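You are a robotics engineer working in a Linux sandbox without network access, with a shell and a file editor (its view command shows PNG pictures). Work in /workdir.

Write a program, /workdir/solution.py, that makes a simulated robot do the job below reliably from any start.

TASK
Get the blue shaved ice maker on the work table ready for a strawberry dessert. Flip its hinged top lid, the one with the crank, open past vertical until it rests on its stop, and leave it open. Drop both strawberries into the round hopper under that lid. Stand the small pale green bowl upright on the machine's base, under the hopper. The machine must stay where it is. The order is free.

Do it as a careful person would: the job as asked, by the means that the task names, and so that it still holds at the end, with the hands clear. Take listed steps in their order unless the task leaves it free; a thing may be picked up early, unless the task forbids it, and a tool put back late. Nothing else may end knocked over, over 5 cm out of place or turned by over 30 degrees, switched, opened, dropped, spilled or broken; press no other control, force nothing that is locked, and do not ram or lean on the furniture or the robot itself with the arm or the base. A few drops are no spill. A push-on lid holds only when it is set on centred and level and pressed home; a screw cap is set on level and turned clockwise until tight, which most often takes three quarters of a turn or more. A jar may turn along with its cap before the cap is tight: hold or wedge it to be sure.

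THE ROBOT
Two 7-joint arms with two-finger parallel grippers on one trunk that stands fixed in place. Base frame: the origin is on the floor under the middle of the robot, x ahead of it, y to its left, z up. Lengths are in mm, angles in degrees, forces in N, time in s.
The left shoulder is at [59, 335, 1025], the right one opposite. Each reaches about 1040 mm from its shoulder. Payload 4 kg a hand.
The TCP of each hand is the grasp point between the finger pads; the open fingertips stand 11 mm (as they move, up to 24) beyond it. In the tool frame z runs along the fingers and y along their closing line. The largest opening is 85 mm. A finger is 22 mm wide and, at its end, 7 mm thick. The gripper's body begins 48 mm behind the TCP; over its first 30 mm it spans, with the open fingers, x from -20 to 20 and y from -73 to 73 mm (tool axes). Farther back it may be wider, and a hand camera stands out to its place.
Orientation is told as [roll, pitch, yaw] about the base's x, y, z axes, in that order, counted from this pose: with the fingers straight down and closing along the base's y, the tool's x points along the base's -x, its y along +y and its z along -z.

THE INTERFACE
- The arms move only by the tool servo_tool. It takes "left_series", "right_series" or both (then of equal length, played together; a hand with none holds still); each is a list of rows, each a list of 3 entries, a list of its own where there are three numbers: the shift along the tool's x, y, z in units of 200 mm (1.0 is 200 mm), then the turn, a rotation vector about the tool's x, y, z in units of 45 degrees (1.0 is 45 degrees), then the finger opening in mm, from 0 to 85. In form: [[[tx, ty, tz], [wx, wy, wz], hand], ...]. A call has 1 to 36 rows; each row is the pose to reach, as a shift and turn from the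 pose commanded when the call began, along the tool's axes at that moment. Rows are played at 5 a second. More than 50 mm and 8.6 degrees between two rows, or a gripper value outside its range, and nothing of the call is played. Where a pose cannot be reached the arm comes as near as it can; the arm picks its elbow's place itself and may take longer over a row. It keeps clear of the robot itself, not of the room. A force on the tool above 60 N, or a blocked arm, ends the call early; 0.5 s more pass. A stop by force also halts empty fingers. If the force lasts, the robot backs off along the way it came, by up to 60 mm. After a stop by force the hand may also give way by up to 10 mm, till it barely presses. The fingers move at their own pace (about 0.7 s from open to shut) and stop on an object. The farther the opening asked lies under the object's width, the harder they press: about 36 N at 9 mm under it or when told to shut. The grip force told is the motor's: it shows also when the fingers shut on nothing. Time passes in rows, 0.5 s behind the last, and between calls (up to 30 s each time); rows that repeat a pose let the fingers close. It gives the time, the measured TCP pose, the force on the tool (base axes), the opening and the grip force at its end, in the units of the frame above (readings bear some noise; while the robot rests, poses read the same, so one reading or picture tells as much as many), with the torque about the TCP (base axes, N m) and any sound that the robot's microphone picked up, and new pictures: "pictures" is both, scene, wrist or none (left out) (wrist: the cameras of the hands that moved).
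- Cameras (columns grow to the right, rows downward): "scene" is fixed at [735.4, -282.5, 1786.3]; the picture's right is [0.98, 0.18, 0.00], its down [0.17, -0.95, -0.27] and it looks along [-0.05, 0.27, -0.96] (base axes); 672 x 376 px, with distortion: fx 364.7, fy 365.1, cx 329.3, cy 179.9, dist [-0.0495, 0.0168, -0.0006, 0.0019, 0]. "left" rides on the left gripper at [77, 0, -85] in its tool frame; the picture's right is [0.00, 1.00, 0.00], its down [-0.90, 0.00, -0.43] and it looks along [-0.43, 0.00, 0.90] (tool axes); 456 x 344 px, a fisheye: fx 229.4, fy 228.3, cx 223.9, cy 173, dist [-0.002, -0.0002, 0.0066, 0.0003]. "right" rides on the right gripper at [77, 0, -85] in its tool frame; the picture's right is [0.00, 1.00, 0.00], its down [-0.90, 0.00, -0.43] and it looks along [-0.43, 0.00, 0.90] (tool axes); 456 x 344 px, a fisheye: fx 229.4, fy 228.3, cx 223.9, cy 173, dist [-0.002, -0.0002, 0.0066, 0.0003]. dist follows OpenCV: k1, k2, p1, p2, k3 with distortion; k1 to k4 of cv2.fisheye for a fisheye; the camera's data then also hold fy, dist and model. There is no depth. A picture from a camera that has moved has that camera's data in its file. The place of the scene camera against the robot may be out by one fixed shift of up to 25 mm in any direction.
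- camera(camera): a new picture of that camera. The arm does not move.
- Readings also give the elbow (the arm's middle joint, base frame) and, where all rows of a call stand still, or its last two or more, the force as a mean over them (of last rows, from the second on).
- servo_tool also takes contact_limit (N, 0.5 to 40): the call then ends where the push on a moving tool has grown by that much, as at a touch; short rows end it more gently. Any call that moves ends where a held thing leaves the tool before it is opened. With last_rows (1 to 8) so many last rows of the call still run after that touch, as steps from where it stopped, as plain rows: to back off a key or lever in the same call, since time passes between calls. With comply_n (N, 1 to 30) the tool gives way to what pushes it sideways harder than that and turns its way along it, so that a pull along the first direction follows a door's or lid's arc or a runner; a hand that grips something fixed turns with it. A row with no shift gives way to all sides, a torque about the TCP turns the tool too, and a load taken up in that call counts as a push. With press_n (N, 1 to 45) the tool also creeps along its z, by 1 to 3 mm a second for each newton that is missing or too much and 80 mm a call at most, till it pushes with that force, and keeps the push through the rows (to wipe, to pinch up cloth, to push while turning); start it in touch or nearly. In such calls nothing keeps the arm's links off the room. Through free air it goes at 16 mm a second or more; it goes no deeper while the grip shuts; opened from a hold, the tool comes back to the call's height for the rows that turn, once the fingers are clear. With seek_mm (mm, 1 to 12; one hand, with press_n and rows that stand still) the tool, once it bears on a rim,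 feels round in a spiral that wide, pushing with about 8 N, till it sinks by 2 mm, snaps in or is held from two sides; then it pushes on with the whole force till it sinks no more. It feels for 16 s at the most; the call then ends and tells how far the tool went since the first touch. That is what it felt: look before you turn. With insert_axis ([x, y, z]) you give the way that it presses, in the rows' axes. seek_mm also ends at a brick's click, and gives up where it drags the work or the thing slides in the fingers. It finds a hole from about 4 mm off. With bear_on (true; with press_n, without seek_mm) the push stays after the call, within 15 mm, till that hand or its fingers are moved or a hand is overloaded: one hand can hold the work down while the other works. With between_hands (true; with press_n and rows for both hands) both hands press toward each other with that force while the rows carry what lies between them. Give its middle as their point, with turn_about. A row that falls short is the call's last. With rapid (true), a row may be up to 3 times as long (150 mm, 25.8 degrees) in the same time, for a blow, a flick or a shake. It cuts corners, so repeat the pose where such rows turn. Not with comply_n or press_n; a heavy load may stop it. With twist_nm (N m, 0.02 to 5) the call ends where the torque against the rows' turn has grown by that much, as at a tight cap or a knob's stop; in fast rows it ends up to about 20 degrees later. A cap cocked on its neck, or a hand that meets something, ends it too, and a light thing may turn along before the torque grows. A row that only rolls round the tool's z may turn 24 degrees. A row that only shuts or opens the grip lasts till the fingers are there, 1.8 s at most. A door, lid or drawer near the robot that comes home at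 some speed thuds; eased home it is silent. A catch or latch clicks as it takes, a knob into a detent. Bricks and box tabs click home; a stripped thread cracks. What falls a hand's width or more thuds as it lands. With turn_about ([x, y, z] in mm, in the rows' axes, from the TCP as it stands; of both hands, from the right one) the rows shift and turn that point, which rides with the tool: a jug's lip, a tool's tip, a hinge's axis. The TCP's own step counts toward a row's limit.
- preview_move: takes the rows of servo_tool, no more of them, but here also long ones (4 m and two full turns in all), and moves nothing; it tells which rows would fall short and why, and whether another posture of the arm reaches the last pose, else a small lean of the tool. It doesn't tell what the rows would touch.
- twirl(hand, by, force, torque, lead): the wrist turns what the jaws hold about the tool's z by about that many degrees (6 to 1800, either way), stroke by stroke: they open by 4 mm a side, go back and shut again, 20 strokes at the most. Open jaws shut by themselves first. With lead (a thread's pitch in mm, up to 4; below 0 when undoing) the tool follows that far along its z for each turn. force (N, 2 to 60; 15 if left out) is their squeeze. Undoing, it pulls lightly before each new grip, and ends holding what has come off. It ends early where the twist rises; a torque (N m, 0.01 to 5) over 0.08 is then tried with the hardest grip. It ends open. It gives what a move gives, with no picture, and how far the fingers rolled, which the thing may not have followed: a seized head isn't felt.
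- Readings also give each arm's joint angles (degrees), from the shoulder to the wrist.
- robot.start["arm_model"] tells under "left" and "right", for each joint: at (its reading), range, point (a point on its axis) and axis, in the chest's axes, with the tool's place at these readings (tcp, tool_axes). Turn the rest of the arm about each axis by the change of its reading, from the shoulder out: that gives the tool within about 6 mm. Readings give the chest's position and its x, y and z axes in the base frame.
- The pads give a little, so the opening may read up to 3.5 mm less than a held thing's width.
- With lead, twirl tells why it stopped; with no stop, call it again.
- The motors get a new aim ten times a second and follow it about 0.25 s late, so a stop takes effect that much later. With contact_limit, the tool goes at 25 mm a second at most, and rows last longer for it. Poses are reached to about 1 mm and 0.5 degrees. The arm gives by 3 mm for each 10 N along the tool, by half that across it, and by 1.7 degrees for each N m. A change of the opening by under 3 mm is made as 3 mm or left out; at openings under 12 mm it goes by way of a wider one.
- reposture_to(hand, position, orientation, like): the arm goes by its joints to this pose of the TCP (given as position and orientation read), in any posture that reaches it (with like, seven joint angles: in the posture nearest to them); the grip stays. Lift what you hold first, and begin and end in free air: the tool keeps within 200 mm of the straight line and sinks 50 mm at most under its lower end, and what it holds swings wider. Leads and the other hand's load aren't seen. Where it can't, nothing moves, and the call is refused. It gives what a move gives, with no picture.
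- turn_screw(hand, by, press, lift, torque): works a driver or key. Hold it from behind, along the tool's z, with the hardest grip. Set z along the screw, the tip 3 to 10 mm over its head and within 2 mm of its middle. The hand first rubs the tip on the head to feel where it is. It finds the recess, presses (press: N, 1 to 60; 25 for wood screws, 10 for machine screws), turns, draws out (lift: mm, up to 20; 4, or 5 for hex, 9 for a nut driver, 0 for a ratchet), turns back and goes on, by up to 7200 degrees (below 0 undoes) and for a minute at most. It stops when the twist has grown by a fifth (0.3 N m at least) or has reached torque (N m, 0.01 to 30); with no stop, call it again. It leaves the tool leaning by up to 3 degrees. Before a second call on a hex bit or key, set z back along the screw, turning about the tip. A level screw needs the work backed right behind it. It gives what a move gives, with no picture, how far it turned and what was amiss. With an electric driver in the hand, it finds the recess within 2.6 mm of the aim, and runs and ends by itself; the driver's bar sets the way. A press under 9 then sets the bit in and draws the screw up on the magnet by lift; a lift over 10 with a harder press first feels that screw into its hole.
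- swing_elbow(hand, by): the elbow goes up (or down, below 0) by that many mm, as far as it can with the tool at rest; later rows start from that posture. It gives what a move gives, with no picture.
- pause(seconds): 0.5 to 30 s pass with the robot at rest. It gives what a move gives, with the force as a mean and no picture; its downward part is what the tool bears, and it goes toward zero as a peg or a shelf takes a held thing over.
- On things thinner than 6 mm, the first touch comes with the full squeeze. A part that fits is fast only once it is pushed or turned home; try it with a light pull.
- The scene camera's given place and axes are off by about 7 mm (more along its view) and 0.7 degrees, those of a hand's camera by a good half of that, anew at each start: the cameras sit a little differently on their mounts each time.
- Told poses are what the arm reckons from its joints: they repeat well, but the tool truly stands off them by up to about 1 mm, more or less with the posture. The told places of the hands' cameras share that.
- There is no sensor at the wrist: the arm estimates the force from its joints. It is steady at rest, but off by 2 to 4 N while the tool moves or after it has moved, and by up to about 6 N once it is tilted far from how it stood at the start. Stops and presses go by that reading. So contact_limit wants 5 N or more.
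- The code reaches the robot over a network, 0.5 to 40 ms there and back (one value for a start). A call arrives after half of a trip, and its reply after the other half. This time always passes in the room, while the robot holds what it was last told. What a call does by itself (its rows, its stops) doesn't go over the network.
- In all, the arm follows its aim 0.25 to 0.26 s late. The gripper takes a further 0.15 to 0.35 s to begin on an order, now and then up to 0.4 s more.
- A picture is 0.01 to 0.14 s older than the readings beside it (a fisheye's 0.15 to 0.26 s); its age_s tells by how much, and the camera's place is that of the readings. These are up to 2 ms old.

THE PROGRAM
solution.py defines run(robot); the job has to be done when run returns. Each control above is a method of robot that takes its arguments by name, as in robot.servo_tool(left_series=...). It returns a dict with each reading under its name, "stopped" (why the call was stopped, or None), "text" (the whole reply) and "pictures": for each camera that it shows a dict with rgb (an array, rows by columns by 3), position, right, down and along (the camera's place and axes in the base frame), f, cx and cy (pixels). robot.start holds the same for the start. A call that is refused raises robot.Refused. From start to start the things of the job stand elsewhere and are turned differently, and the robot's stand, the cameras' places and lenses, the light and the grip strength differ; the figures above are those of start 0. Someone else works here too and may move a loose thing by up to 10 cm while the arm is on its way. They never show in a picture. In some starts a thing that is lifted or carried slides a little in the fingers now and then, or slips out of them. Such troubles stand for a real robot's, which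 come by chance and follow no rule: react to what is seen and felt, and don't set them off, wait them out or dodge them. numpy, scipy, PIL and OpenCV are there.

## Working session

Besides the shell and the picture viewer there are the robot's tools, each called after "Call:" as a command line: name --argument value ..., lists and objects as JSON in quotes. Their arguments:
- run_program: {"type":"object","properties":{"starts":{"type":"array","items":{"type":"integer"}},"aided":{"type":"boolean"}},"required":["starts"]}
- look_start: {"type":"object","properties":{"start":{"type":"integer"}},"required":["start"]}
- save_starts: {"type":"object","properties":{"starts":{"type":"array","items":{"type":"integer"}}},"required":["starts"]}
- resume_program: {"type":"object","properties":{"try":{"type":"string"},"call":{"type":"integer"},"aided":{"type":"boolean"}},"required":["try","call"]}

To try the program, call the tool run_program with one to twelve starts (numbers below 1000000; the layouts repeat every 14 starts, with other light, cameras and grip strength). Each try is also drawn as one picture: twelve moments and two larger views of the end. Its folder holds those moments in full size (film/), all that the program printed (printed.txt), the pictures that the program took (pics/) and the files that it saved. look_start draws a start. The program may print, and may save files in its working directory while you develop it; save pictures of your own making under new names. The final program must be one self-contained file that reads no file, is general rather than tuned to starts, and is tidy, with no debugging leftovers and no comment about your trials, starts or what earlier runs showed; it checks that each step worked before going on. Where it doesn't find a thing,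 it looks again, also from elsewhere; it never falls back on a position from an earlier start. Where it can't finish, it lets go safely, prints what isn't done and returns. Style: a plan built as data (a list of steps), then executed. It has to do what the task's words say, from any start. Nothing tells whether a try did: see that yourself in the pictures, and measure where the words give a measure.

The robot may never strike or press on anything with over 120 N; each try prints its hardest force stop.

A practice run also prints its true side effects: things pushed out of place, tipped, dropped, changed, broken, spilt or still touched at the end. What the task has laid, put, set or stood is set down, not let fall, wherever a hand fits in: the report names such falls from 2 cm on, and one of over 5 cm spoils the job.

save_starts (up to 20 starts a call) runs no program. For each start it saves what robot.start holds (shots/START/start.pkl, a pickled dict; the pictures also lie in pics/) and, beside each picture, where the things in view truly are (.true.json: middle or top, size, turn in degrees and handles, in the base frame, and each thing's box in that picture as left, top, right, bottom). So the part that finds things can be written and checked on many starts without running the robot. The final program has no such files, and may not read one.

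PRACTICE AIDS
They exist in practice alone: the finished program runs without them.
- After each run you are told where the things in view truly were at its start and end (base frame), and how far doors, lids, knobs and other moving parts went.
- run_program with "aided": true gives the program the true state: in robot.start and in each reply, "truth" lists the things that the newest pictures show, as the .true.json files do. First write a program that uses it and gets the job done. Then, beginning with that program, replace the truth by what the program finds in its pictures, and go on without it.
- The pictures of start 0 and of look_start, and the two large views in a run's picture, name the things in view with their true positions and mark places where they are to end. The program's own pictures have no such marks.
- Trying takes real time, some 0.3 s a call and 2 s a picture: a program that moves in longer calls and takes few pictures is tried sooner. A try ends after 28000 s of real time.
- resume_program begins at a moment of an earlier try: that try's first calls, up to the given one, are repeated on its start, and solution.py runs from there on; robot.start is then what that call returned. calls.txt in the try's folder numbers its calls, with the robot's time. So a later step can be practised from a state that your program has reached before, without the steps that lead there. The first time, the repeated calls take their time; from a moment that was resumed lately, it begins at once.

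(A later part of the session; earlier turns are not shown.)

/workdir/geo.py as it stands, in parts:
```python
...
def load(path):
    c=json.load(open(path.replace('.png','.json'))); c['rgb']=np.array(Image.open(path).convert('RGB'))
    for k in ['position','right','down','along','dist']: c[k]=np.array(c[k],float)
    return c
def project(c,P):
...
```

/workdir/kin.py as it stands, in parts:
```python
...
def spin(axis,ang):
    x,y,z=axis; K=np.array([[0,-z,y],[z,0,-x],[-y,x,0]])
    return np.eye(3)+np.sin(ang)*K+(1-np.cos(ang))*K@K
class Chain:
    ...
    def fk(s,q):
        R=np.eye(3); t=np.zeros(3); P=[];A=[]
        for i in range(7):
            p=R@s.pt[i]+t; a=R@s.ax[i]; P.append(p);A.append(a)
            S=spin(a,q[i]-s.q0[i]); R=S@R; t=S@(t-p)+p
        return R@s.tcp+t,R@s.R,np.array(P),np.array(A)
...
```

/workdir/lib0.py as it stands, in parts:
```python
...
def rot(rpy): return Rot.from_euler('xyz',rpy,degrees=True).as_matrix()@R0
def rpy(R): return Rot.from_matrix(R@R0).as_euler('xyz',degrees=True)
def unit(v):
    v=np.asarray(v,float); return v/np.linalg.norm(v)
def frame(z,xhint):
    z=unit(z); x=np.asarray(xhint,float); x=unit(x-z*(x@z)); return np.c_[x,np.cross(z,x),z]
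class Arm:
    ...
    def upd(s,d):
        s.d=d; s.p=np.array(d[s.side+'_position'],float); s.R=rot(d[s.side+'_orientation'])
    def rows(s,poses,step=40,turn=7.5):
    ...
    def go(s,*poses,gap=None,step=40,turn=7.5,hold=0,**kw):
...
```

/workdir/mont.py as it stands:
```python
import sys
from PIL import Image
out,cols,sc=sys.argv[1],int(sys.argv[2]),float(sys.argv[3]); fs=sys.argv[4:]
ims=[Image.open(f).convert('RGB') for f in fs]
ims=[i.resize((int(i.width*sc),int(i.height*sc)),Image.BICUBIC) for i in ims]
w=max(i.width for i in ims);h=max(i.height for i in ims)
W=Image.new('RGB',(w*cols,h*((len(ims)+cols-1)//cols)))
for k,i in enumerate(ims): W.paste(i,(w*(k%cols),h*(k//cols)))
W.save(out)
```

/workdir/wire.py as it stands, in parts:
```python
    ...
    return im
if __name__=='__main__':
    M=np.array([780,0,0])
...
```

```bash
cd /workdir; cat >> kin.py <<'E'
def elbow_up(C,p,R,near=None):
    """all postures with J3=0 that reach the pose"""
    out=[]
    for j5,j6,j7 in ((-60,50,0),(60,50,0),(-60,-50,0),(60,-50,0),(-60,-50,-100),(60,50,100),(60,-50,-100),(-60,50,100)):
        q=np.radians([0,55,0,75,j5,j6,j7.__float__()])
        for it in range(40):
            t,T,P,A=C.fk(q)
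            e=np.r_[(p-t)/300,Rot.from_matrix(R@T.T).as_rotvec()]
            if np.abs(e).max()<1e-4: break
            J=np.r_[np.cross(A,t-P).T/300,A.T]; J[:,2]=0
            dq=J.T@np.linalg.solve(J@J.T+1e-4*np.eye(6),e); q=q+dq*min(1,.4/np.abs(dq).max())
        q=(q+np.pi)%(2*np.pi)-np.pi
        if np.abs(e).max()<1e-3 and (q>C.lim[:,0]).all() and (q<C.lim[:,1]).all() and not any(np.abs(q-o).max()<.1 for o in out): out.append(q)
    out.sort(key=lambda q:abs(q[4])+abs(q[6]))
    return [np.degrees(q) for q in out]
E
cat >> lib0.py <<'E'
    def jump(s,p,R,k=0):
        p=np.array(p,float); C=Chain(s.r.start,s.side); q=elbow_up(C,p,R)[k]
        d=s.r.reposture_to(hand=s.side,position=p.tolist(),orientation=rpy(R).tolist(),like=q.tolist()); s.upd(d)
        print(s.side,'jump',s.p,'like',np.round(q),'got',d[s.side+'_joint angles'],d['stopped'],'t',d['time'])
        return d
def campose(cam,target,up):
    cam=np.array(cam,float)
    al=unit(np.array(target,float)-cam); u=np.array(up,float); u=unit(u-al*(u@al))
    dn=-u; rt=np.cross(dn,al)
    C=np.c_[rt,dn,al]
    Ct=np.c_[[0,1,0],unit([-0.9027,0,-0.4302]),unit([-0.4302,0,0.9027])]
    R=C@Ct.T
    return np.array(cam,float)-R@np.array([77,0,-85.]),R
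E
cat > ex2.py <<'E'
def run(robot):
    A=Arm(robot,'right'); L=Arm(robot,'left')
    M=np.array([780.,0,0])
    print(A.jump([520,-200,1000],rot([0,0,180]))['text'])
    L.jump(*campose([520,130,1090],[520,-200,1080],[1,0,0.01]))
    robot.camera(camera='left')
    A.go(([520,-200,1000],rot([0,0,-90])),hold=2); robot.camera(camera='left')
    A.go(([520,-200,1000],rot([0,0,-90])),hold=4,gap=28); robot.camera(camera='left')
    A.go(([520,-200,1000],rot([0,0,-90])),hold=4,gap=0); robot.camera(camera='left')
    A.go(([520,-200,1000],rot([0,0,-90])),hold=4,gap=85)
    L.jump(*campose([520,300,1000],[700,160,725],[0,0,1]))
    L.go(campose([560,210,810],[683,141,725],[0.5,1,0]),hold=2,pictures='wrist')
    L.go(campose([520,300,1000],[700,160,725],[0,0,1]))
    A.jump(*campose([520,-300,950],[757,-188,730],[0,-1,0]))
    A.go(campose([590,-260,800],[757,-188,740],[0,-1,0]),hold=2,pictures='wrist')
    A.go(campose([520,-300,950],[757,-188,730],[0,-1,0]))
    # lid
    R=frame([1,0,0],[0,-1,0])
    A.jump(M+[-170,-63,950],R)
    A.go((M+[-80,-63,917],R),gap=30,hold=3,pictures='wrist')
    A.go((M+[-12,-63,917],R),hold=2,pictures='wrist',contact_limit=8)
    H=M+[0,58,914]
    def at(a):
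        S=spin([-1,0,0],np.radians(a)); return H+S@np.array([-12,-121,3.]),S@R
    for a0,a1 in ((0,30),(30,60),(60,80),(80,90),(90,96)):
        d=A.go(*[at(a) for a in np.linspace(a0,a1,int((a1-a0)/3)+1)[1:]],hold=2,pictures='wrist')
        print([t for t in d['truth'] if 'lid' in t['name'] or 'crank' in t['name'] or 'maker' in t['name']])
    p,Q=at(96)
    A.go((p+[-100,0,0],Q),hold=2,pictures='wrist')
    A.go(campose(M+[-200,20,1030],M+[0,50,940],[0,0,1]),hold=2,pictures='wrist',gap=85)
    A.go(campose(M+[-130,-90,1100],M+[0,20,900],[0,0,1]),hold=2,pictures='wrist')
    d=A.go(campose(M+[-30,-40,1130],M+[0,0,860],[1,0,0]),hold=2,pictures='both')
    print(d['truth'])
E
cat kin.py lib0.py ex2.py > solution.py
```

```text
(no output)
```

Call:
run_program --starts '[3]' --aided true

```text
start 3: the program ran to its end; ended at 82 s after 28 calls; force stops 0; side effects: none; picture: runs/004_start3/film.png
truly, at the start (base frame, mm): ice hopper lid middle [780.0, -3.0, 920.0], turned to -0.0 degrees (shut 0.0, open 95.0); strawberry middle [766.0, 169.0, 725.0], turned 142.0 degrees; strawberry middle [683.0, 141.0, 725.0], turned 91.0 degrees; small side bowl middle [757.0, -188.0, 731.0], turned 117.0 degrees; shaved ice stand top [780.0, -20.0, 722.0], turned 0.0 degrees
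truly, at the end (base frame, mm): ice hopper lid middle [780.0, 65.0, 974.0], turned to 91.0 degrees (shut 0.0, open 95.0); strawberry middle [766.0, 169.0, 725.0], turned 142.0 degrees; ice hopper top [780.0, 0.0, 853.0], turned 0.0 degrees; strawberry middle [683.0, 141.0, 725.0], turned 91.0 degrees; small side bowl middle [757.0, -188.0, 731.0], turned 117.0 degrees; shaved ice crank middle [823.0, 100.0, 971.0], turned to -0.2 degrees (shut 0.0, open 360.0); shaved ice maker middle [780.0, 0.0, 810.0], turned 0.0 degrees; bamboo tea whisk middle [940.0, 80.0, 762.0], turned -90.0 degrees; radish piece middle [950.0, -170.0, 755.0], turned -90.0 degrees; china radish grater middle [980.0, -50.0, 723.0], turned -90.0 degrees; matcha bowl middle [970.0, 180.0, 746.0], turned -90.0 degrees; dumpling press middle [933.0, 330.0, 719.0], turned -90.0 degrees
truly, parts that move: ice hopper lid turns from 0 (shut) to 95 (open) degrees: -0 at the start, -0 to 91 on the way, 91 at the end; shaved ice crank turns from 0 (shut) to 360 (open) degrees: -0 at the start, -0.2 to -0 on the way, -0.2 at the end; dumpling press leaf turns from 0 (shut) to 180 (open) degrees: -0 at the start, -0 to -0 on the way, -0 at the end
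 910.0]}]
right at [ 668.7   73.  1034.9] [89.2, 83.9, -90.8] err 1.3 F [-0.2, 3.5, -2.6] gap 30.4 J [72.1, 53.4, 30.9, 96.1, -66.5, -51.9, 24.3] elb [170.0, -9.0, 1273.0]
right at [665.5  33.4 954.3] [-170.0, 88.3, 18.7] err 1.2 F [1.8, 2.2, 0.5] gap 85.1 J [62.6, 60.0, 23.8, 108.2, -42.9, -67.7, -6.0] elb [234.0, -8.1, 1233.0]
right at [685.6 -60.8 996.4] [0.3, 65.8, -139.7] err 1.6 F [1.1, 1.5, -2.8] gap 85.1 J [8.3, 33.6, -5.2, 110.0, 45.0, -34.1, -24.8] elb [291.2, -302.1, 1374.9]
right at [ 728.1  -23.3 1017.4] [-9.9, 31.2, 175.0] err 1.6 F [-0.9, 1.0, -0.5] gap 85.1 J [24.7, 39.6, -6.1, 63.7, 16.4, 46.1, -38.8] elb [304.9, -223.0, 1349.0]
[{'name': 'ice hopper lid', 'centre': [780.0, 65.0, 974.0], 'handles': [[780.0, 63.0, 1030.0]], 'moves': 'turns', 'axis': [-1.0, 0.0, 0.0], 'pivot': [780.0, 58.0, 914.0], 'now': 91.0, 'shut_open': [0.0, 95.0]}, {'name': 'strawberry', 'centre': [766.0, 169.0, 725.0], 'size': [28.0, 28.0, 30.0], 'yaw': 142.0, 'tilt': 0, 'foot_top_z': [710.0, 740.0]}, {'name': 'ice hopper', 'top': [780.0, 0.0, 853.0], 'size': [60.0, 60.0], 'yaw': 0.0}, {'name': 'strawberry', 'centre': [683.0, 141.0, 725.0], 'size': [28.0, 28.0, 30.0], 'yaw': 91.0, 'tilt': 0, 'foot_top_z': [710.0, 740.0]}, {'name': 'small side bowl', 'centre': [757.0, -188.0, 731.0], 'size': [97.0, 97.0, 42.0], 'yaw': 117.0, 'tilt': 0, 'foot_top_z': [710.0, 752.0]}, {'name': 'shaved ice crank', 'centre': [823.0, 100.0, 971.0], 'handles': [[840.0, 110.0, 971.0]], 'moves': 'turns', 'axis': [0.0, -1.0, 0.02], 'pivot': [780.0, 77.0, 972.0], 'now': -0.2, 'shut_open': [0.0, 360.0]}, {'name': 'shaved ice maker', 'centre': [780.0, 0.0, 810.0], 'size': [160.0, 170.0, 200.0], 'yaw': 0.0, 'tilt': 0, 'foot_top_z': [710.0, 910.0]}, {'name': 'bamboo tea whisk', 'centre': [940.0, 80.0, 762.0], 'size':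 [52.0, 52.0, 104.0], 'yaw': -90.0, 'tilt': 0, 'foot_top_z': [710.0, 814.0], 'handles': [[940.0, 80.0, 738.0]]}, {'name': 'radish piece', 'centre': [950.0, -170.0, 755.0], 'size': [54.0, 54.0, 91.0], 'yaw': -90.0, 'tilt': 0, 'foot_top_z': [710.0, 801.0]}, {'name': 'china radish grater', 'centre': [980.0, -50.0, 723.0], 'size': [152.0, 152.0, 26.0], 'yaw': -90.0, 'tilt': 0, 'foot_top_z': [710.0, 736.0]}, {'name': 'matcha bowl', 'centre': [970.0, 180.0, 746.0], 'size': [125.0, 125.0, 72.0], 'yaw': -90.0, 'tilt': 0, 'foot_top_z': [710.0, 782.0]}, {'name': 'dumpling press', 'centre': [933.0, 330.0, 719.0], 'size': [112.0, 155.0, 19.0], 'yaw': -90.0, 'tilt': 0, 'foot_top_z': [710.0, 729.0]}]
```

```bash
cd /workdir; cut -c1-330 runs/004_start3/printed.txt | grep -v -E '^(left_|right_|chest|time)' | sed "s/'handles.*'now'/ now/" | cut -c1-210 | head -42; ls runs/004_start3/pics/*.png | tail -n +4 | xargs -n1 basename | tr '\n' ' '; python3 mont.py pics/m.png 3 1.3 $(ls runs/004_start3/pics/*.png | sed -n 4,9p)
```

```text
right jump [ 520.1 -200.4 1000.1] like [ 16.  25.   0.  83.   0.  72. -16.] got [15.5, 25.1, 0.0, 82.7, -0.2, 72.2, -15.2] None t 9.0
left jump [ 487.2   19.7 1086.3] like [   6.   29.    0.  134.   60.  -80. -104.] got [6.3, 28.8, 0.6, 134.1, 60.0, -80.2, -103.7] None t 22.7
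right at [ 520.3 -199.6 1000. ] [0.1, -0.4, -90.2] err 0.5 F [0.5, 0.8, 0.1] gap 85.1 J [3.2, 26.7, -19.9, 82.0, 9.7, 72.9, 65.8] elb [247.0, -325.1, 1401.9]
right at [ 519.7 -200.4  999.5] [-0.3, 0.3, -90.1] err 0.7 F [0.6, 0.8, 0.2] gap 27.9 J [2.5, 26.8, -20.1, 82.0, 8.9, 72.9, 66.6] elb [248.2, -328.0, 1401.1]
right at [ 520.2 -199.3 1000.1] [0.0, -0.1, -90.1] err 0.7 F [-0.4, 0.8, 1.3] gap 0.0 J [3.0, 26.8, -20.0, 82.0, 9.4, 72.9, 66.1] elb [247.9, -326.0, 1401.0]
right at [ 519.6 -200.1 1000.8] [0.4, 0.1, -89.7] err 0.9 F [-0.9, 0.3, 0.4] gap 85.1 J [2.6, 26.4, -20.2, 82.6, 9.3, 72.3, 66.7] elb [245.1, -327.2, 1402.9]
left jump [554.8 272.5 894. ] like [-23.  42.   0. 135.  62. -64.  -3.] got [-23.7, 41.8, -0.9, 135.2, 62.1, -63.1, -2.8] None t 36.4
left at [626.9 135.  755.2] [60.8, 11.8, -96.3] err 1.4 F [0.1, 2.2, 6.9] gap 86.1 J [-0.8, 79.5, -48.1, 119.7, -27.5, -90.7, -36.0] elb [472.9, 342.7, 1106.2]
left at [555.6 274.  893.4] [-1.1, 65.4, 141.0] err 1.8 F [-0.6, 1.4, 1.6] gap 85.1 J [-23.8, 42.3, -0.7, 135.1, 62.2, -63.8, -1.8] elb [317.0, 448.9, 1335.9]
right jump [ 588.4 -233.3  886.9] like [ 23.  30.   0. 128. -50. -31. -61.] got [23.1, 30.3, 0.0, 127.6, -50.0, -30.2, -60.8] None t 50.6
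right at [ 674.  -187.6  769.5] [-70.4, 0.9, 86.4] err 0.6 F [0.5, -0.4, -0.5] gap 85.1 J [25.7, 67.4, -1.0, 117.5, -29.5, -75.1, -90.7] elb [412.2, -166.9, 1187.1]
right at [ 588.4 -233.6  887.8] [-47.4, 4.4, 85.5] err 1.3 F [0.8, 1.1, -1.8] gap 85.1 J [23.0, 30.3, -0.1, 127.8, -49.5, -30.6, -61.4] elb [256.9, -252.0, 1388.0]
right jump [609.7 -62.6 949.9] like [ 48.  55.   0. 122. -48. -88. -88.] got [47.8, 55.3, -0.2, 122.2, -48.0, -88.4, -87.9] None t 57.4
right at [699.7 -63.3 917.1] [-90.0, -0.4, 89.9] err 0.4 F [0.5, -0.6, -0.2] gap 30.4 J [41.0, 61.4, 3.1, 108.6, -40.2, -80.5, -86.0] elb [341.9, -92.0, 1225.9]
right at [769.1 -63.  917.1] [-90.0, 0.3, 90.3] err 1.1 F [-1.0, 1.5, 0.5] gap 30.4 J [36.6, 63.3, 5.0, 97.7, -36.0, -71.8, -82.2] elb [365.1, -110.0, 1214.0]
right at [767.6 -44.3 977.4] [-90.2, 29.9, 89.6] err 1.1 F [1.5, 0.4, -1.0] gap 30.4 J [44.2, 56.9, 13.5, 97.5, -41.7, -62.8, -51.8] elb [317.0, -87.9, 1254.1]
[{'name': 'ice hopper lid', 'centre': [780.0, 6.0, 945.0],  now: 25.0, 'shut_open': [0.0, 95.0]}, {'name': 'shaved ice crank', 'centre': [823.0, 23.0, 976.0], 'handles': [[840.0, 27.0, 985.0]], 'moves': 'turns'
right at [ 7.6800e+02 -3.0000e-01  1.0201e+03] [-89.7, 59.7, 90.6] err 0.4 F [1.3, -0.2, 0.2] gap 30.4 J [53.3, 54.6, 23.2, 92.7, -48.8, -52.2, -18.9] elb [271.0, -58.0, 1267.2]
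[{'name': 'ice hopper lid', 'centre': [780.0, 28.0, 967.0],  now: 54.4, 'shut_open': [0.0, 95.0]}, {'name': 'shaved ice crank', 'centre': [823.0, 58.0, 985.0], 'handles': [[840.0, 66.0, 991.0]], 'moves': 'turns
right at [ 767.9   40.5 1032.8] [-90.0, 80.4, 89.8] err 1.0 F [1.8, 0.3, -0.2] gap 30.4 J [59.1, 56.7, 28.8, 86.3, -58.2, -46.6, 7.5] elb [245.9, -29.9, 1254.2]
[{'name': 'ice hopper lid', 'centre': [780.0, 48.0, 974.0],  now: 74.8, 'shut_open': [0.0, 95.0]}, {'name': 'shaved ice crank', 'centre': [823.0, 83.0, 981.0], 'handles': [[840.0, 92.0, 983.0]], 'moves': 'turns
right at [ 768.    60.5 1035.3] [-116.0, 89.9, 64.0] err 0.6 F [3.1, -2.0, -2.0] gap 30.4 J [61.2, 58.0, 30.9, 83.2, -62.1, -44.6, 19.5] elb [238.0, -18.9, 1245.1]
[{'name': 'ice hopper lid', 'centre': [780.0, 59.0, 975.0],  now: 84.9, 'shut_open': [0.0, 95.0]}, {'name': 'shaved ice crank', 'centre': [823.0, 94.0, 975.0], 'handles': [[840.0, 104.0, 976.0]], 'moves': 'turn
right at [ 767.8   74.2 1033.5] [89.4, 83.9, -90.5] err 0.8 F [2.2, 0.1, -0.1] gap 30.4 J [62.4, 59.2, 32.0, 80.9, -65.2, -43.4, 28.0] elb [233.8, -11.1, 1237.0]
[{'name': 'ice hopper lid', 'centre': [780.0, 65.0, 974.0],  now: 91.0, 'shut_open': [0.0, 95.0]}, {'name': 'shaved ice crank', 'centre': [823.0, 100.0, 971.0], 'handles': [[840.0, 110.0, 971.0]], 'moves': 'tur
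right at [ 668.7   73.  1034.9] [89.2, 83.9, -90.8] err 1.3 F [-0.2, 3.5, -2.6] gap 30.4 J [72.1, 53.4, 30.9, 96.1, -66.5, -51.9, 24.3] elb [170.0, -9.0, 1273.0]
right at [665.5  33.4 954.3] [-170.0, 88.3, 18.7] err 1.2 F [1.8, 2.2, 0.5] gap 85.1 J [62.6, 60.0, 23.8, 108.2, -42.9, -67.7, -6.0] elb [234.0, -8.1, 1233.0]
right at [685.6 -60.8 996.4] [0.3, 65.8, -139.7] err 1.6 F [1.1, 1.5, -2.8] gap 85.1 J [8.3, 33.6, -5.2, 110.0, 45.0, -34.1, -24.8] elb [291.2, -302.1, 1374.9]
right at [ 728.1  -23.3 1017.4] [-9.9, 31.2, 175.0] err 1.6 F [-0.9, 1.0, -0.5] gap 85.1 J [24.7, 39.6, -6.1, 63.7, 16.4, 46.1, -38.8] elb [304.9, -223.0, 1349.0]
[{'name': 'ice hopper lid', 'centre': [780.0, 65.0, 974.0],  now: 91.0, 'shut_open': [0.0, 95.0]}, {'name': 'strawberry', 'centre': [766.0, 169.0, 725.0], 'size': [28.0, 28.0, 30.0], 'yaw': 142.0, 'tilt': 0, 'f
005_left.png 007_left.png 009_left.png 012_left.png 016_left.png 021_right.png 025_right.png 026_right.png 028_right.png 029_right.png 031_right.png 032_right.png 033_right.png 034_right.png 036_right.png 037_right.png 038_right.png 038_scene.png 
```

View /workdir/pics/m.png

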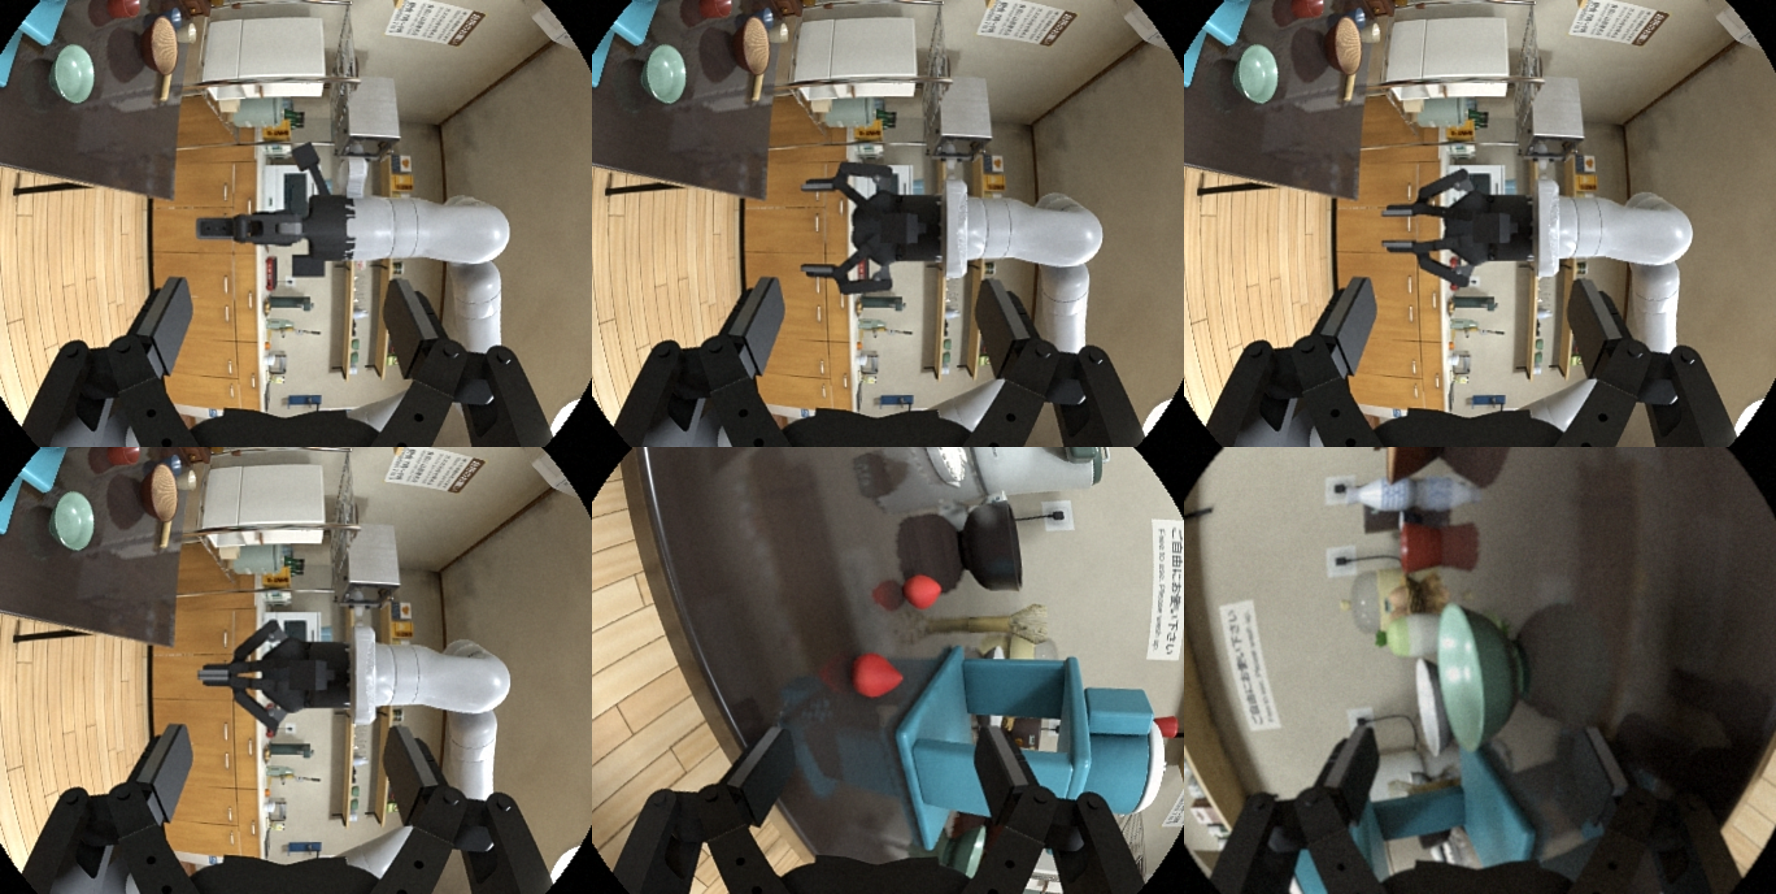

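```bash
cd /workdir; cd runs/004_start3/pics; python3 ../../../mont.py ../../../pics/m.png 3 1.3 025_right.png 026_right.png 033_right.png 036_right.png 037_right.png 038_right.png
```

```text
(no output)
```

View /workdir/pics/m.png

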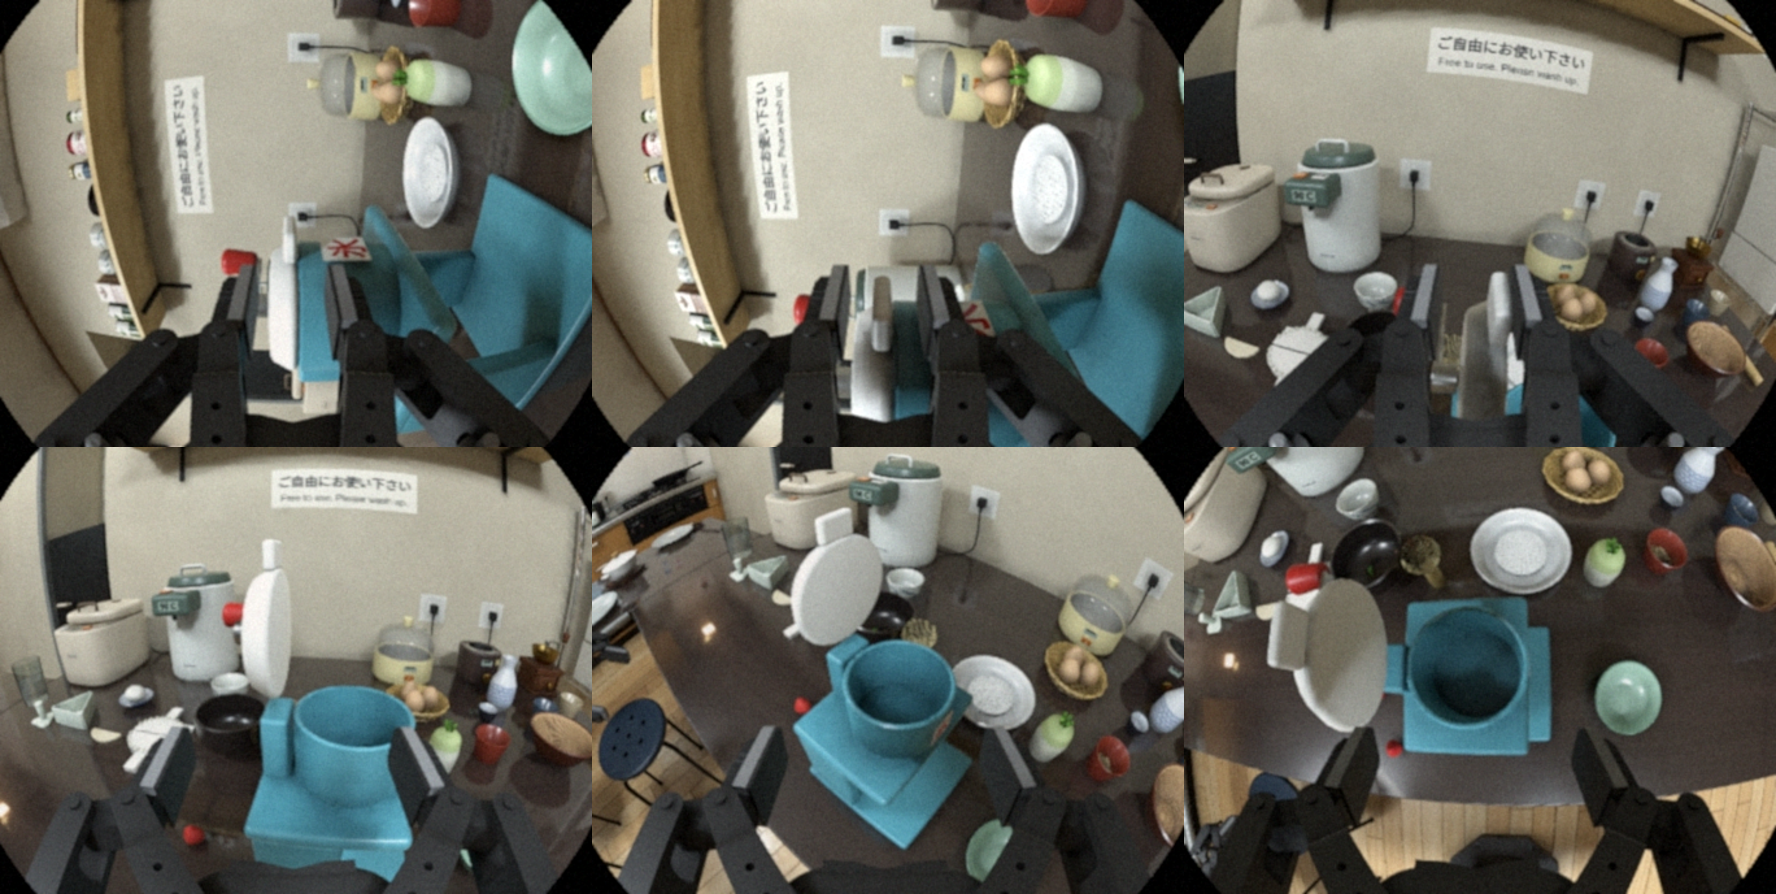

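```bash
cd /workdir; cat > rect.py <<'E'
from geo import *
def rect(c,O,U,V,ur,vr,s=3,grid=20,gamma=1):
    u=np.arange(ur[0],ur[1],1/s); v=np.arange(vr[1],vr[0],-1/s); uu,vv=np.meshgrid(u,v)
    P=np.array(O,float)+uu.reshape(-1,1)*np.array(U,float)+vv.reshape(-1,1)*np.array(V,float)
    m=project(c,P).astype(np.float32).reshape(*uu.shape,2)
    im=cv2.remap(c['rgb'],m[...,0],m[...,1],cv2.INTER_CUBIC); im=(255*(im/255.)**gamma).astype(np.uint8)
    ov=im.copy()
    for a in range(int(np.ceil(ur[0]/grid))*grid,ur[1],grid):
        x=int((a-ur[0])*s); cv2.line(ov,(x,0),(x,im.shape[0]),(255,255,0),1); cv2.putText(im,str(a),(x+1,10),0,.35,(255,0,255)); cv2.putText(ov,str(a),(x+1,10),0,.35,(255,0,255))
    for a in range(int(np.ceil(vr[0]/grid))*grid,vr[1],grid):
        y=int((vr[1]-a)*s); cv2.line(ov,(0,y),(im.shape[1],y),(255,255,0),1); cv2.putText(im,str(a),(0,y-1),0,.35,(255,0,255)); cv2.putText(ov,str(a),(0,y-1),0,.35,(255,0,255))
    return cv2.addWeighted(im,.6,ov,.4,0)
if __name__=='__main__':
    D='runs/004_start3/pics/'
    a=[rect(load(D+f+'_left.png'),[520,-200,1000],[1,0,0],[0,0,1],(-100,110),(-40,230),2.3,gamma=.55) for f in ('005','007','009','012')]
    top=np.concatenate(a,1)
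    c=load(D+'021_right.png'); B=np.array([757,-188,710.]); d=B-c['position']; d[2]=0; d/=np.linalg.norm(d)
    b=rect(c,B,np.cross(d,[0,0,1]),[0,0,1],(-60,60),(-15,65),7,10,.6)
    c=load(D+'016_left.png'); B=np.array([683,141,710.]); d=B-c['position']; d[2]=0; d/=np.linalg.norm(d)
    e=rect(c,B,np.cross(d,[0,0,1]),[0,0,1],(-30,30),(-15,65),7,10,.8)
    bot=np.concatenate([b,e],1); W=np.zeros((top.shape[0]+bot.shape[0],top.shape[1],3),np.uint8); W[:top.shape[0]]=top; W[top.shape[0]:,:bot.shape[1]]=bot
    Image.fromarray(W).save('pics/m.png')
E
python3 rect.py
```

```text
(no output)
```

View /workdir/pics/m.png

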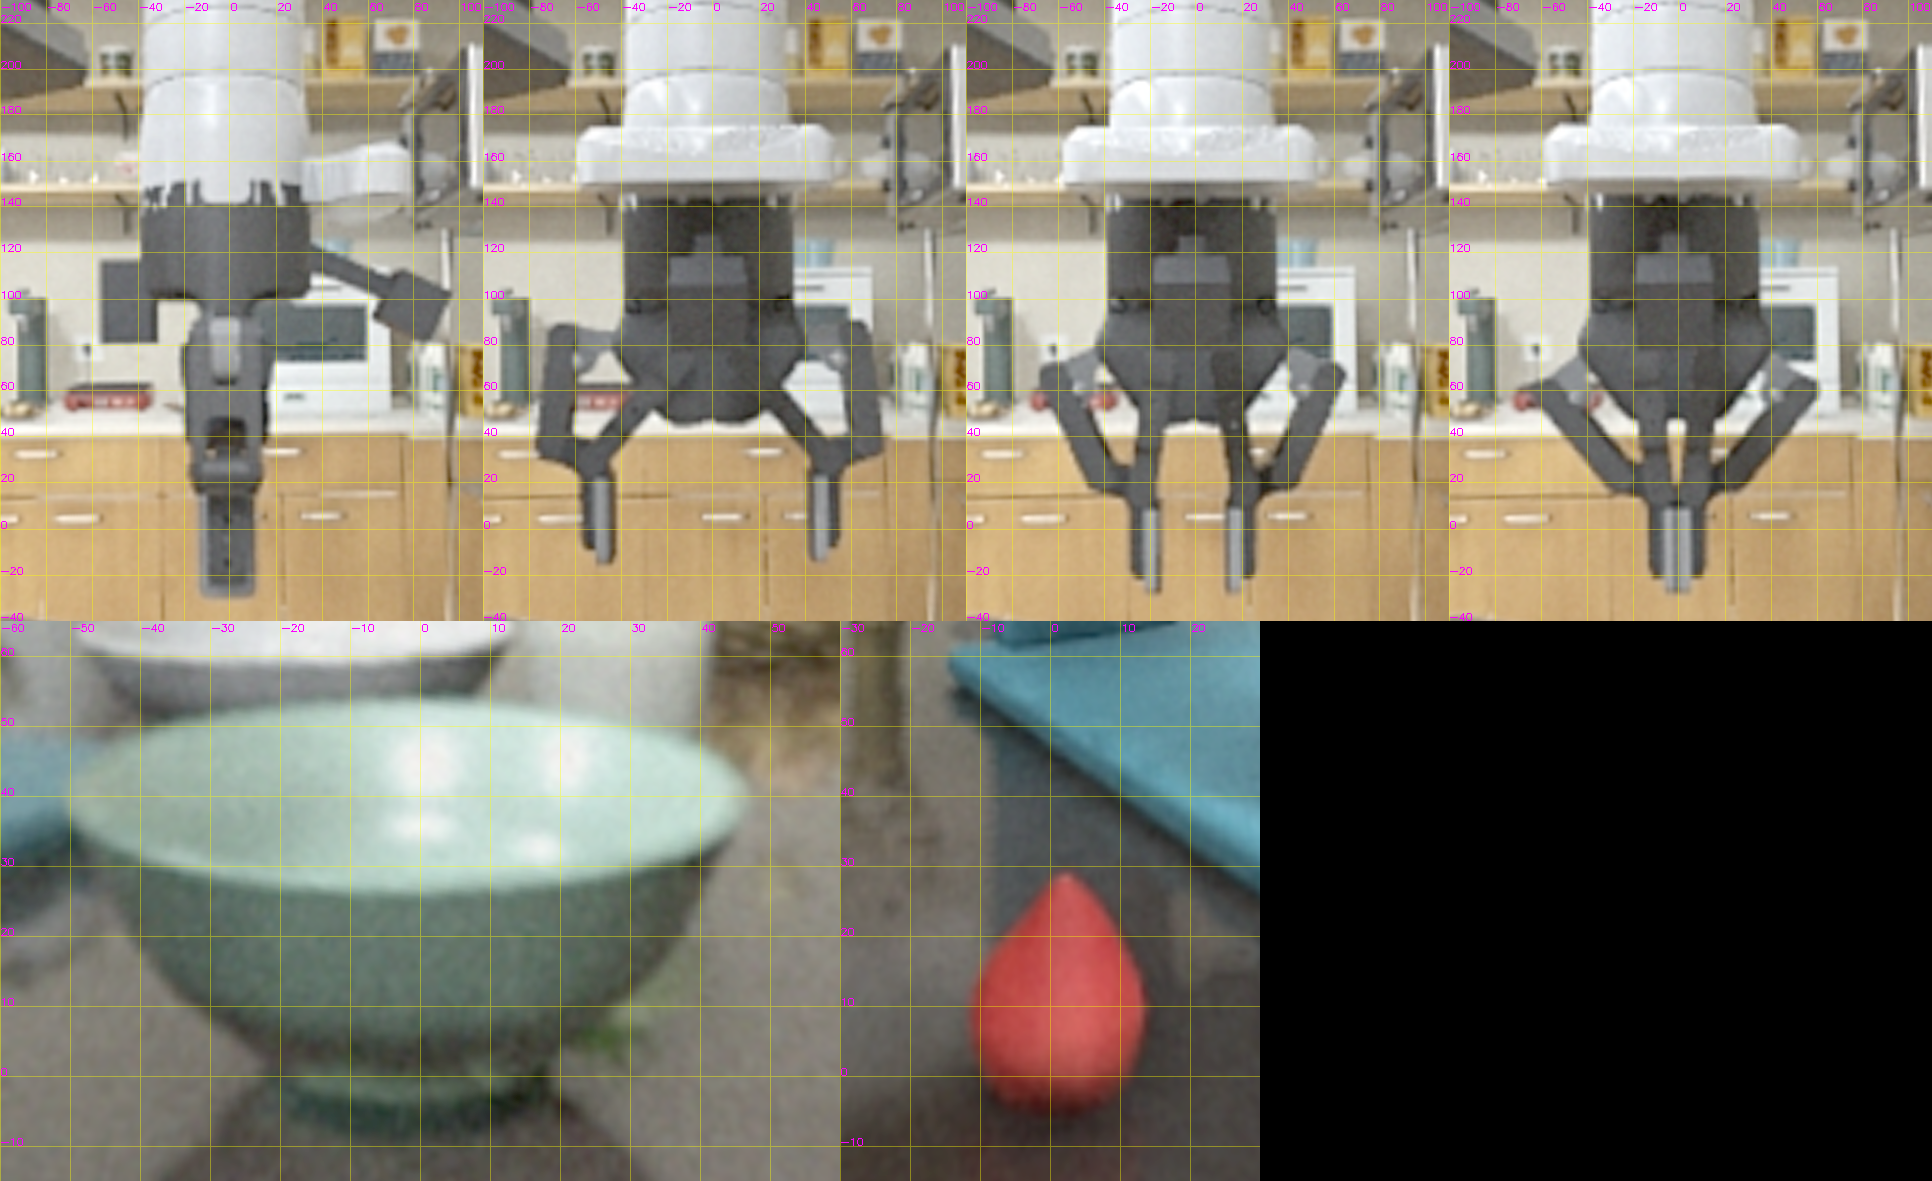

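```bash
cd /workdir; cat > search.py <<'E'
import numpy as np, itertools
from kin import spin
def boxpts(x0,x1,y0,y1,z0,z1,s=8):
    g=[np.linspace(a,b,max(2,int(abs(b-a)/s)+2)) for a,b in((x0,x1),(y0,y1),(z0,z1))]
    return np.stack(np.meshgrid(*g),-1).reshape(-1,3)
def hand(gap):
    tip=np.interp(gap,[0,28,55,85],[24.5,23.5,20,11.5]); h=gap/2
    P=[]
    kn=(np.interp(gap,[0,28,85],[62,66,74]),np.interp(gap,[0,28,85],[-60,-67,-88]))
    for s in(1,-1):
        P+= [boxpts(-11,11,s*h,s*(h+7),tip-6,tip),boxpts(-11,11,s*h,s*(h+13),tip-42,tip-6)]
        for (ya,za),(yb,zb),w in(((h+13,tip-40),(h+30,tip-44),15),((h+30,tip-44),kn,15),(kn,(40,-85),12),((h+5,tip-46),(14,-55),19)):
            t=np.linspace(0,1,8)
            for x in(-w,0,w): P.append(np.c_[x+0*t,s*(ya+(yb-ya)*t),za+(zb-za)*t])
    P+=[boxpts(-20,20,-30,30,-48,-70),boxpts(-20,20,-42,42,-70,-100),boxpts(-54,-30,-16,16,-80,-118,12),boxpts(64,100,-18,18,-80,-114,12),boxpts(35,80,-48,48,-138,-170,14)]
    a=np.linspace(0,2*np.pi,16,endpoint=False)
    for z in range(-100,-340,-25): P.append(np.c_[np.cos(a)*(38 if z>-230 else 46),np.sin(a)*(38 if z>-230 else 46),z+0*a])
    return np.concatenate(P)
BOX=[(-80,80,-85,85,0,12),(-78,78,-50,72,124,138),(-78,-61,7,72,12,124),(61,78,7,72,12,124),(-500,500,-500,500,-50,0)]
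def clear(P):
    d=1e9
    for b in BOX:
        lo,hi=np.array(b[::2]),np.array(b[1::2]); q=np.maximum(lo-P,P-hi)
        d=min(d,(np.linalg.norm(np.maximum(q,0),axis=1)+np.minimum(q.max(1),0)).min())
    q=np.c_[np.hypot(P[:,0],P[:,1])-50,np.maximum(138-P[:,2],P[:,2]-216)]
    return min(d,(np.linalg.norm(np.maximum(q,0),axis=1)+np.minimum(q.max(1),0)).min())
def grasp(az,lean,tilt=26,depth=19):
    az,lean,tilt=np.radians([az,lean,tilt]); u=np.array([-np.sin(az),-np.cos(az),0]); up=np.array([0,0,1.]); t=np.cross(up,u) # t ~ +x
    a=u*np.sin(tilt)+up*np.cos(tilt); back=a*np.cos(lean)-t*np.sin(lean); x=t*np.cos(lean)+a*np.sin(lean); z=-back
    R=np.c_[x,np.cross(z,x),z]
    rim=u*46.5+up*42
    # deepest pad corner at depth; wetted chord centred on the tangent point
    s,c=np.sin(lean),np.cos(lean)
    corner=24*z-11*x
    p=rim-a*depth-(corner@a)*a
    return p,R,t,a,rim,corner
if __name__=='__main__':
  H=[hand(2),hand(18)]
  for lean in (20,30,40,50,60):
    for az in (-20,-10,0,10,20,30):
        row=[]
        p,R,t,a,rim,corner=grasp(az,lean)
        p=p-t*((corner@t)*0.9)
        for by in(-15,-25):
          for dl in (0,8,15):
            S=spin(t,np.radians(dl)); piv=-np.cross([0,0,1],t)*20
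            Q=S@R; q=S@(p-piv)+piv+[0,by,12+5]
            row.append(min(clear(h@Q.T+q) for h in H))
        W=np.array([880,-50,710])+p+[0,-20,12]-309.5*R[:,2]
        print(lean,az,np.round(row),'reach',round(np.linalg.norm(W-[59,-335,1025])),'tilt',round(np.degrees(np.arccos(-R[2,2]))))
E
python3 search.py
```

```text
20 -20 [-14.   0.  13.  -4.  10.  14.] reach 786 tilt 32
20 -10 [-14.   2.  14.  -4.  12.  14.] reach 753 tilt 32
20 0 [-14.  -2.  11.  -6.   8.  14.] reach 722 tilt 32
20 10 [-15.  -6.   6.  -6.   2.  14.] reach 696 tilt 32
20 20 [-15.  -6.  -1.  -7.  -4.   9.] reach 676 tilt 32
20 30 [-15.  -6.  -5.  -9.  -6.   0.] reach 663 tilt 32
30 -20 [-8.  4. 14. -0. 14. 14.] reach 733 tilt 39
30 -10 [-9.  1. 14. -4. 11. 14.] reach 699 tilt 39
30 0 [-9. -5.  8. -7.  5. 14.] reach 671 tilt 39
30 10 [-11.  -7.   0.  -7.  -4.  10.] reach 650 tilt 39
30 20 [-13.  -7.  -7.  -7.  -7.   0.] reach 637 tilt 39
30 30 [-13.  -7.  -7.  -8.  -7.  -7.] reach 634 tilt 39
40 -20 [-7.  7. 13.  3. 16. 14.] reach 684 tilt 46
40 -10 [-7. -1. 12. -6.  9. 14.] reach 652 tilt 46
40 0 [-7. -7.  3. -7. -1. 13.] reach 627 tilt 46
40 10 [-7. -7. -5. -7. -7.  2.] reach 612 tilt 46
40 20 [-7. -7. -7. -7. -7. -5.] reach 608 tilt 46
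40 30 [-8. -7. -7. -7. -7. -7.] reach 615 tilt 46
50 -20 [-5.  7. 13.  3. 16. 13.] reach 642 tilt 55
50 -10 [-7. -1.  9. -5.  6. 13.] reach 612 tilt 55
50 0 [-7. -5.  3. -7. -1.  7.] reach 593 tilt 55
50 10 [-7. -6. -4. -7. -5.  2.] reach 586 tilt 55
50 20 [-7. -6. -7. -7. -6. -4.] reach 591 tilt 55
50 30 [-7. -6. -7. -7. -6. -7.] reach 608 tilt 55
60 -20 [-5.  7. 12.  4. 16. 12.] reach 611 tilt 63
60 -10 [-6. -1.  9. -5.  6. 12.] reach 585 tilt 63
60 0 [-6. -7.  2. -6. -1.  7.] reach 572 tilt 63
60 10 [-6. -7. -5. -6. -7.  1.] reach 573 tilt 63
60 20 [-6. -7. -5. -6. -7. -5.] reach 588 tilt 63
60 30 [-8. -7. -5. -6. -7. -5.] reach 614 tilt 63
```

```bash
cd /workdir; cat > t.py <<'E'
import pickle,time
from kin import *; from lib0 import *
np.set_printoptions(precision=0,suppress=True,linewidth=200)
d=pickle.load(open('shots/3/start.pkl','rb'))
C=Chain(d,'right')
def track(q,poses):
    q=np.radians(q)
    for p,R in poses:
        for it in range(3):
            t,T,P,A=C.fk(q)
            e=np.r_[(p-t)/300,Rot.from_matrix(R@T.T).as_rotvec()]
            J=np.r_[np.cross(A,t-P).T/300,A.T]
            q=q+J.T@np.linalg.solve(J@J.T+1e-3*np.eye(6),e)
    return np.degrees(q)
M=np.array([780.,0,0]);R=frame([1,0,0],[0,-1,0]);H=M+[0,58,914]
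def at(a):
    S=spin([-1,0,0],np.radians(a)); return H+S@np.array([-12,-121,3.]),S@R
print(track([36.6,63.3,5.0,97.7,-36,-71.8,-82.2],[at(a) for a in range(0,97,3)]),[62.4,59.2,32,80.9,-65.2,-43.4,28])
class F: start=d
a=Arm(F,'right')
def seg(q0,q1):
    a.p,a.R=C.fk(np.radians(q0))[:2]; print(track(q0,a.rows([C.fk(np.radians(q1))[:2]],10,2)),q1)
seg([62.6, 60.0, 23.8, 108.2, -42.9, -67.7, -6.0],[8.3, 33.6, -5.2, 110.0, 45.0, -34.1, -24.8])
seg([8.3, 33.6, -5.2, 110.0, 45.0, -34.1, -24.8],[24.7, 39.6, -6.1, 63.7, 16.4, 46.1, -38.8])
seg([48.6, 37.1, 31.2, 64.8, -6.1, 48.3, -26.5],[-24.1, 63.1, -57.5, 62.6, -6.3, 47.4, 76.2])
seg([15.5, 25.1, 0.0, 82.7, -0.2, 72.2, -15.2],[3.2, 26.7, -19.9, 82.0, 9.7, 72.9, 65.8])
from search import hand
def sd2(q): return np.linalg.norm(np.maximum(q,0),axis=1)+np.minimum(q.max(1),0)
def bx(P,b): return sd2(np.maximum(np.array(b[::2])-P,P-np.array(b[1::2])))
def clear(P):
    r=np.hypot(P[:,0],P[:,1])
    hop=sd2(np.c_[np.abs(r-45.5)-2.5,np.abs(P[:,2]-170)-32])
    Q=(P-[0,58,204])@spin([-1,0,0],np.radians(95))+[0,58,204]
    lid=sd2(np.c_[np.hypot(Q[:,0],Q[:,1])-48,np.abs(Q[:,2]-210)-8])
    return min(hop.min(),lid.min(),bx(Q,(-15,15,-68,-40,202,211)).min(),bx(P,(-20,20,48,70,138,204)).min(),bx(P,(-78,78,-50,72,124,143)).min())
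Hs=np.concatenate([hand(26),hand(42)])
for M in ([880,-100,710],[830,-50,710],[780,0,710]):
  res=[]
  for yaw in (-30,-20,-10,0,10,20,30):
    for tau in (30,40,50,60,70):
      for roll in (-60,-40,-20,0,20,40):
        R=spin([0,0,1],np.radians(yaw))@frame([np.sin(np.radians(tau)),0,-np.cos(np.radians(tau))],[1,0,1])@spin([0,0,1],np.radians(roll))
        for off in ([10,-8],):
          for z in range(165,240,5):
            b=np.r_[off,z]; p=b-R@[-5,0,17.5]
            if np.linalg.norm(p+M-309.5*R[:,2]-[59,335,1025])>718: continue
            if clear(Hs@R.T+p)>5: res.append((z,abs(roll),yaw,tau,roll)); break
  res.sort(); print(M,res[:6],[r for r in res if r[1]==0][:4])
E
time python3 t.py
```

```text
[ 62.  59.  32.  81. -65. -44.  28.] [62.4, 59.2, 32, 80.9, -65.2, -43.4, 28]
[ 24.  34.  18. 111.  50. -43. -38.] [8.3, 33.6, -5.2, 110.0, 45.0, -34.1, -24.8]
[ 19.  41. -18.  63.  28.  48. -45.] [24.7, 39.6, -6.1, 63.7, 16.4, 46.1, -38.8]
[-21.  59. -46.  63. -21.  49.  85.] [-24.1, 63.1, -57.5, 62.6, -6.3, 47.4, 76.2]
[  3.  27. -20.  82.  10.  73.  66.] [3.2, 26.7, -19.9, 82.0, 9.7, 72.9, 65.8]
[880, -100, 710] [(210, 20, 0, 60, -20), (215, 0, 0, 60, 0), (215, 0, 0, 70, 0), (215, 20, 0, 60, 20), (220, 20, 0, 70, -20), (220, 20, 0, 70, 20)] [(215, 0, 0, 60, 0), (215, 0, 0, 70, 0)]
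[830, -50, 710] [(210, 20, 0, 60, -20), (210, 20, 10, 50, -20), (210, 20, 10, 60, -20), (210, 20, 20, 60, -20), (215, 0, 0, 50, 0), (215, 0, 0, 60, 0)] [(215, 0, 0, 50, 0), (215, 0, 0, 60, 0), (215, 0, 0, 70, 0), (215, 0, 10, 50, 0)]
[780, 0, 710] [(205, 40, 20, 40, -40), (205, 60, 20, 40, -60), (210, 0, 10, 30, 0), (210, 20, 0, 60, -20), (210, 20, 10, 30, -20), (210, 20, 10, 40, -20)] [(210, 0, 10, 30, 0), (215, 0, 0, 50, 0), (215, 0, 0, 60, 0), (215, 0, 0, 70, 0)]
real	0m6.949s
user	0m6.993s
sys	0m0.051s
```

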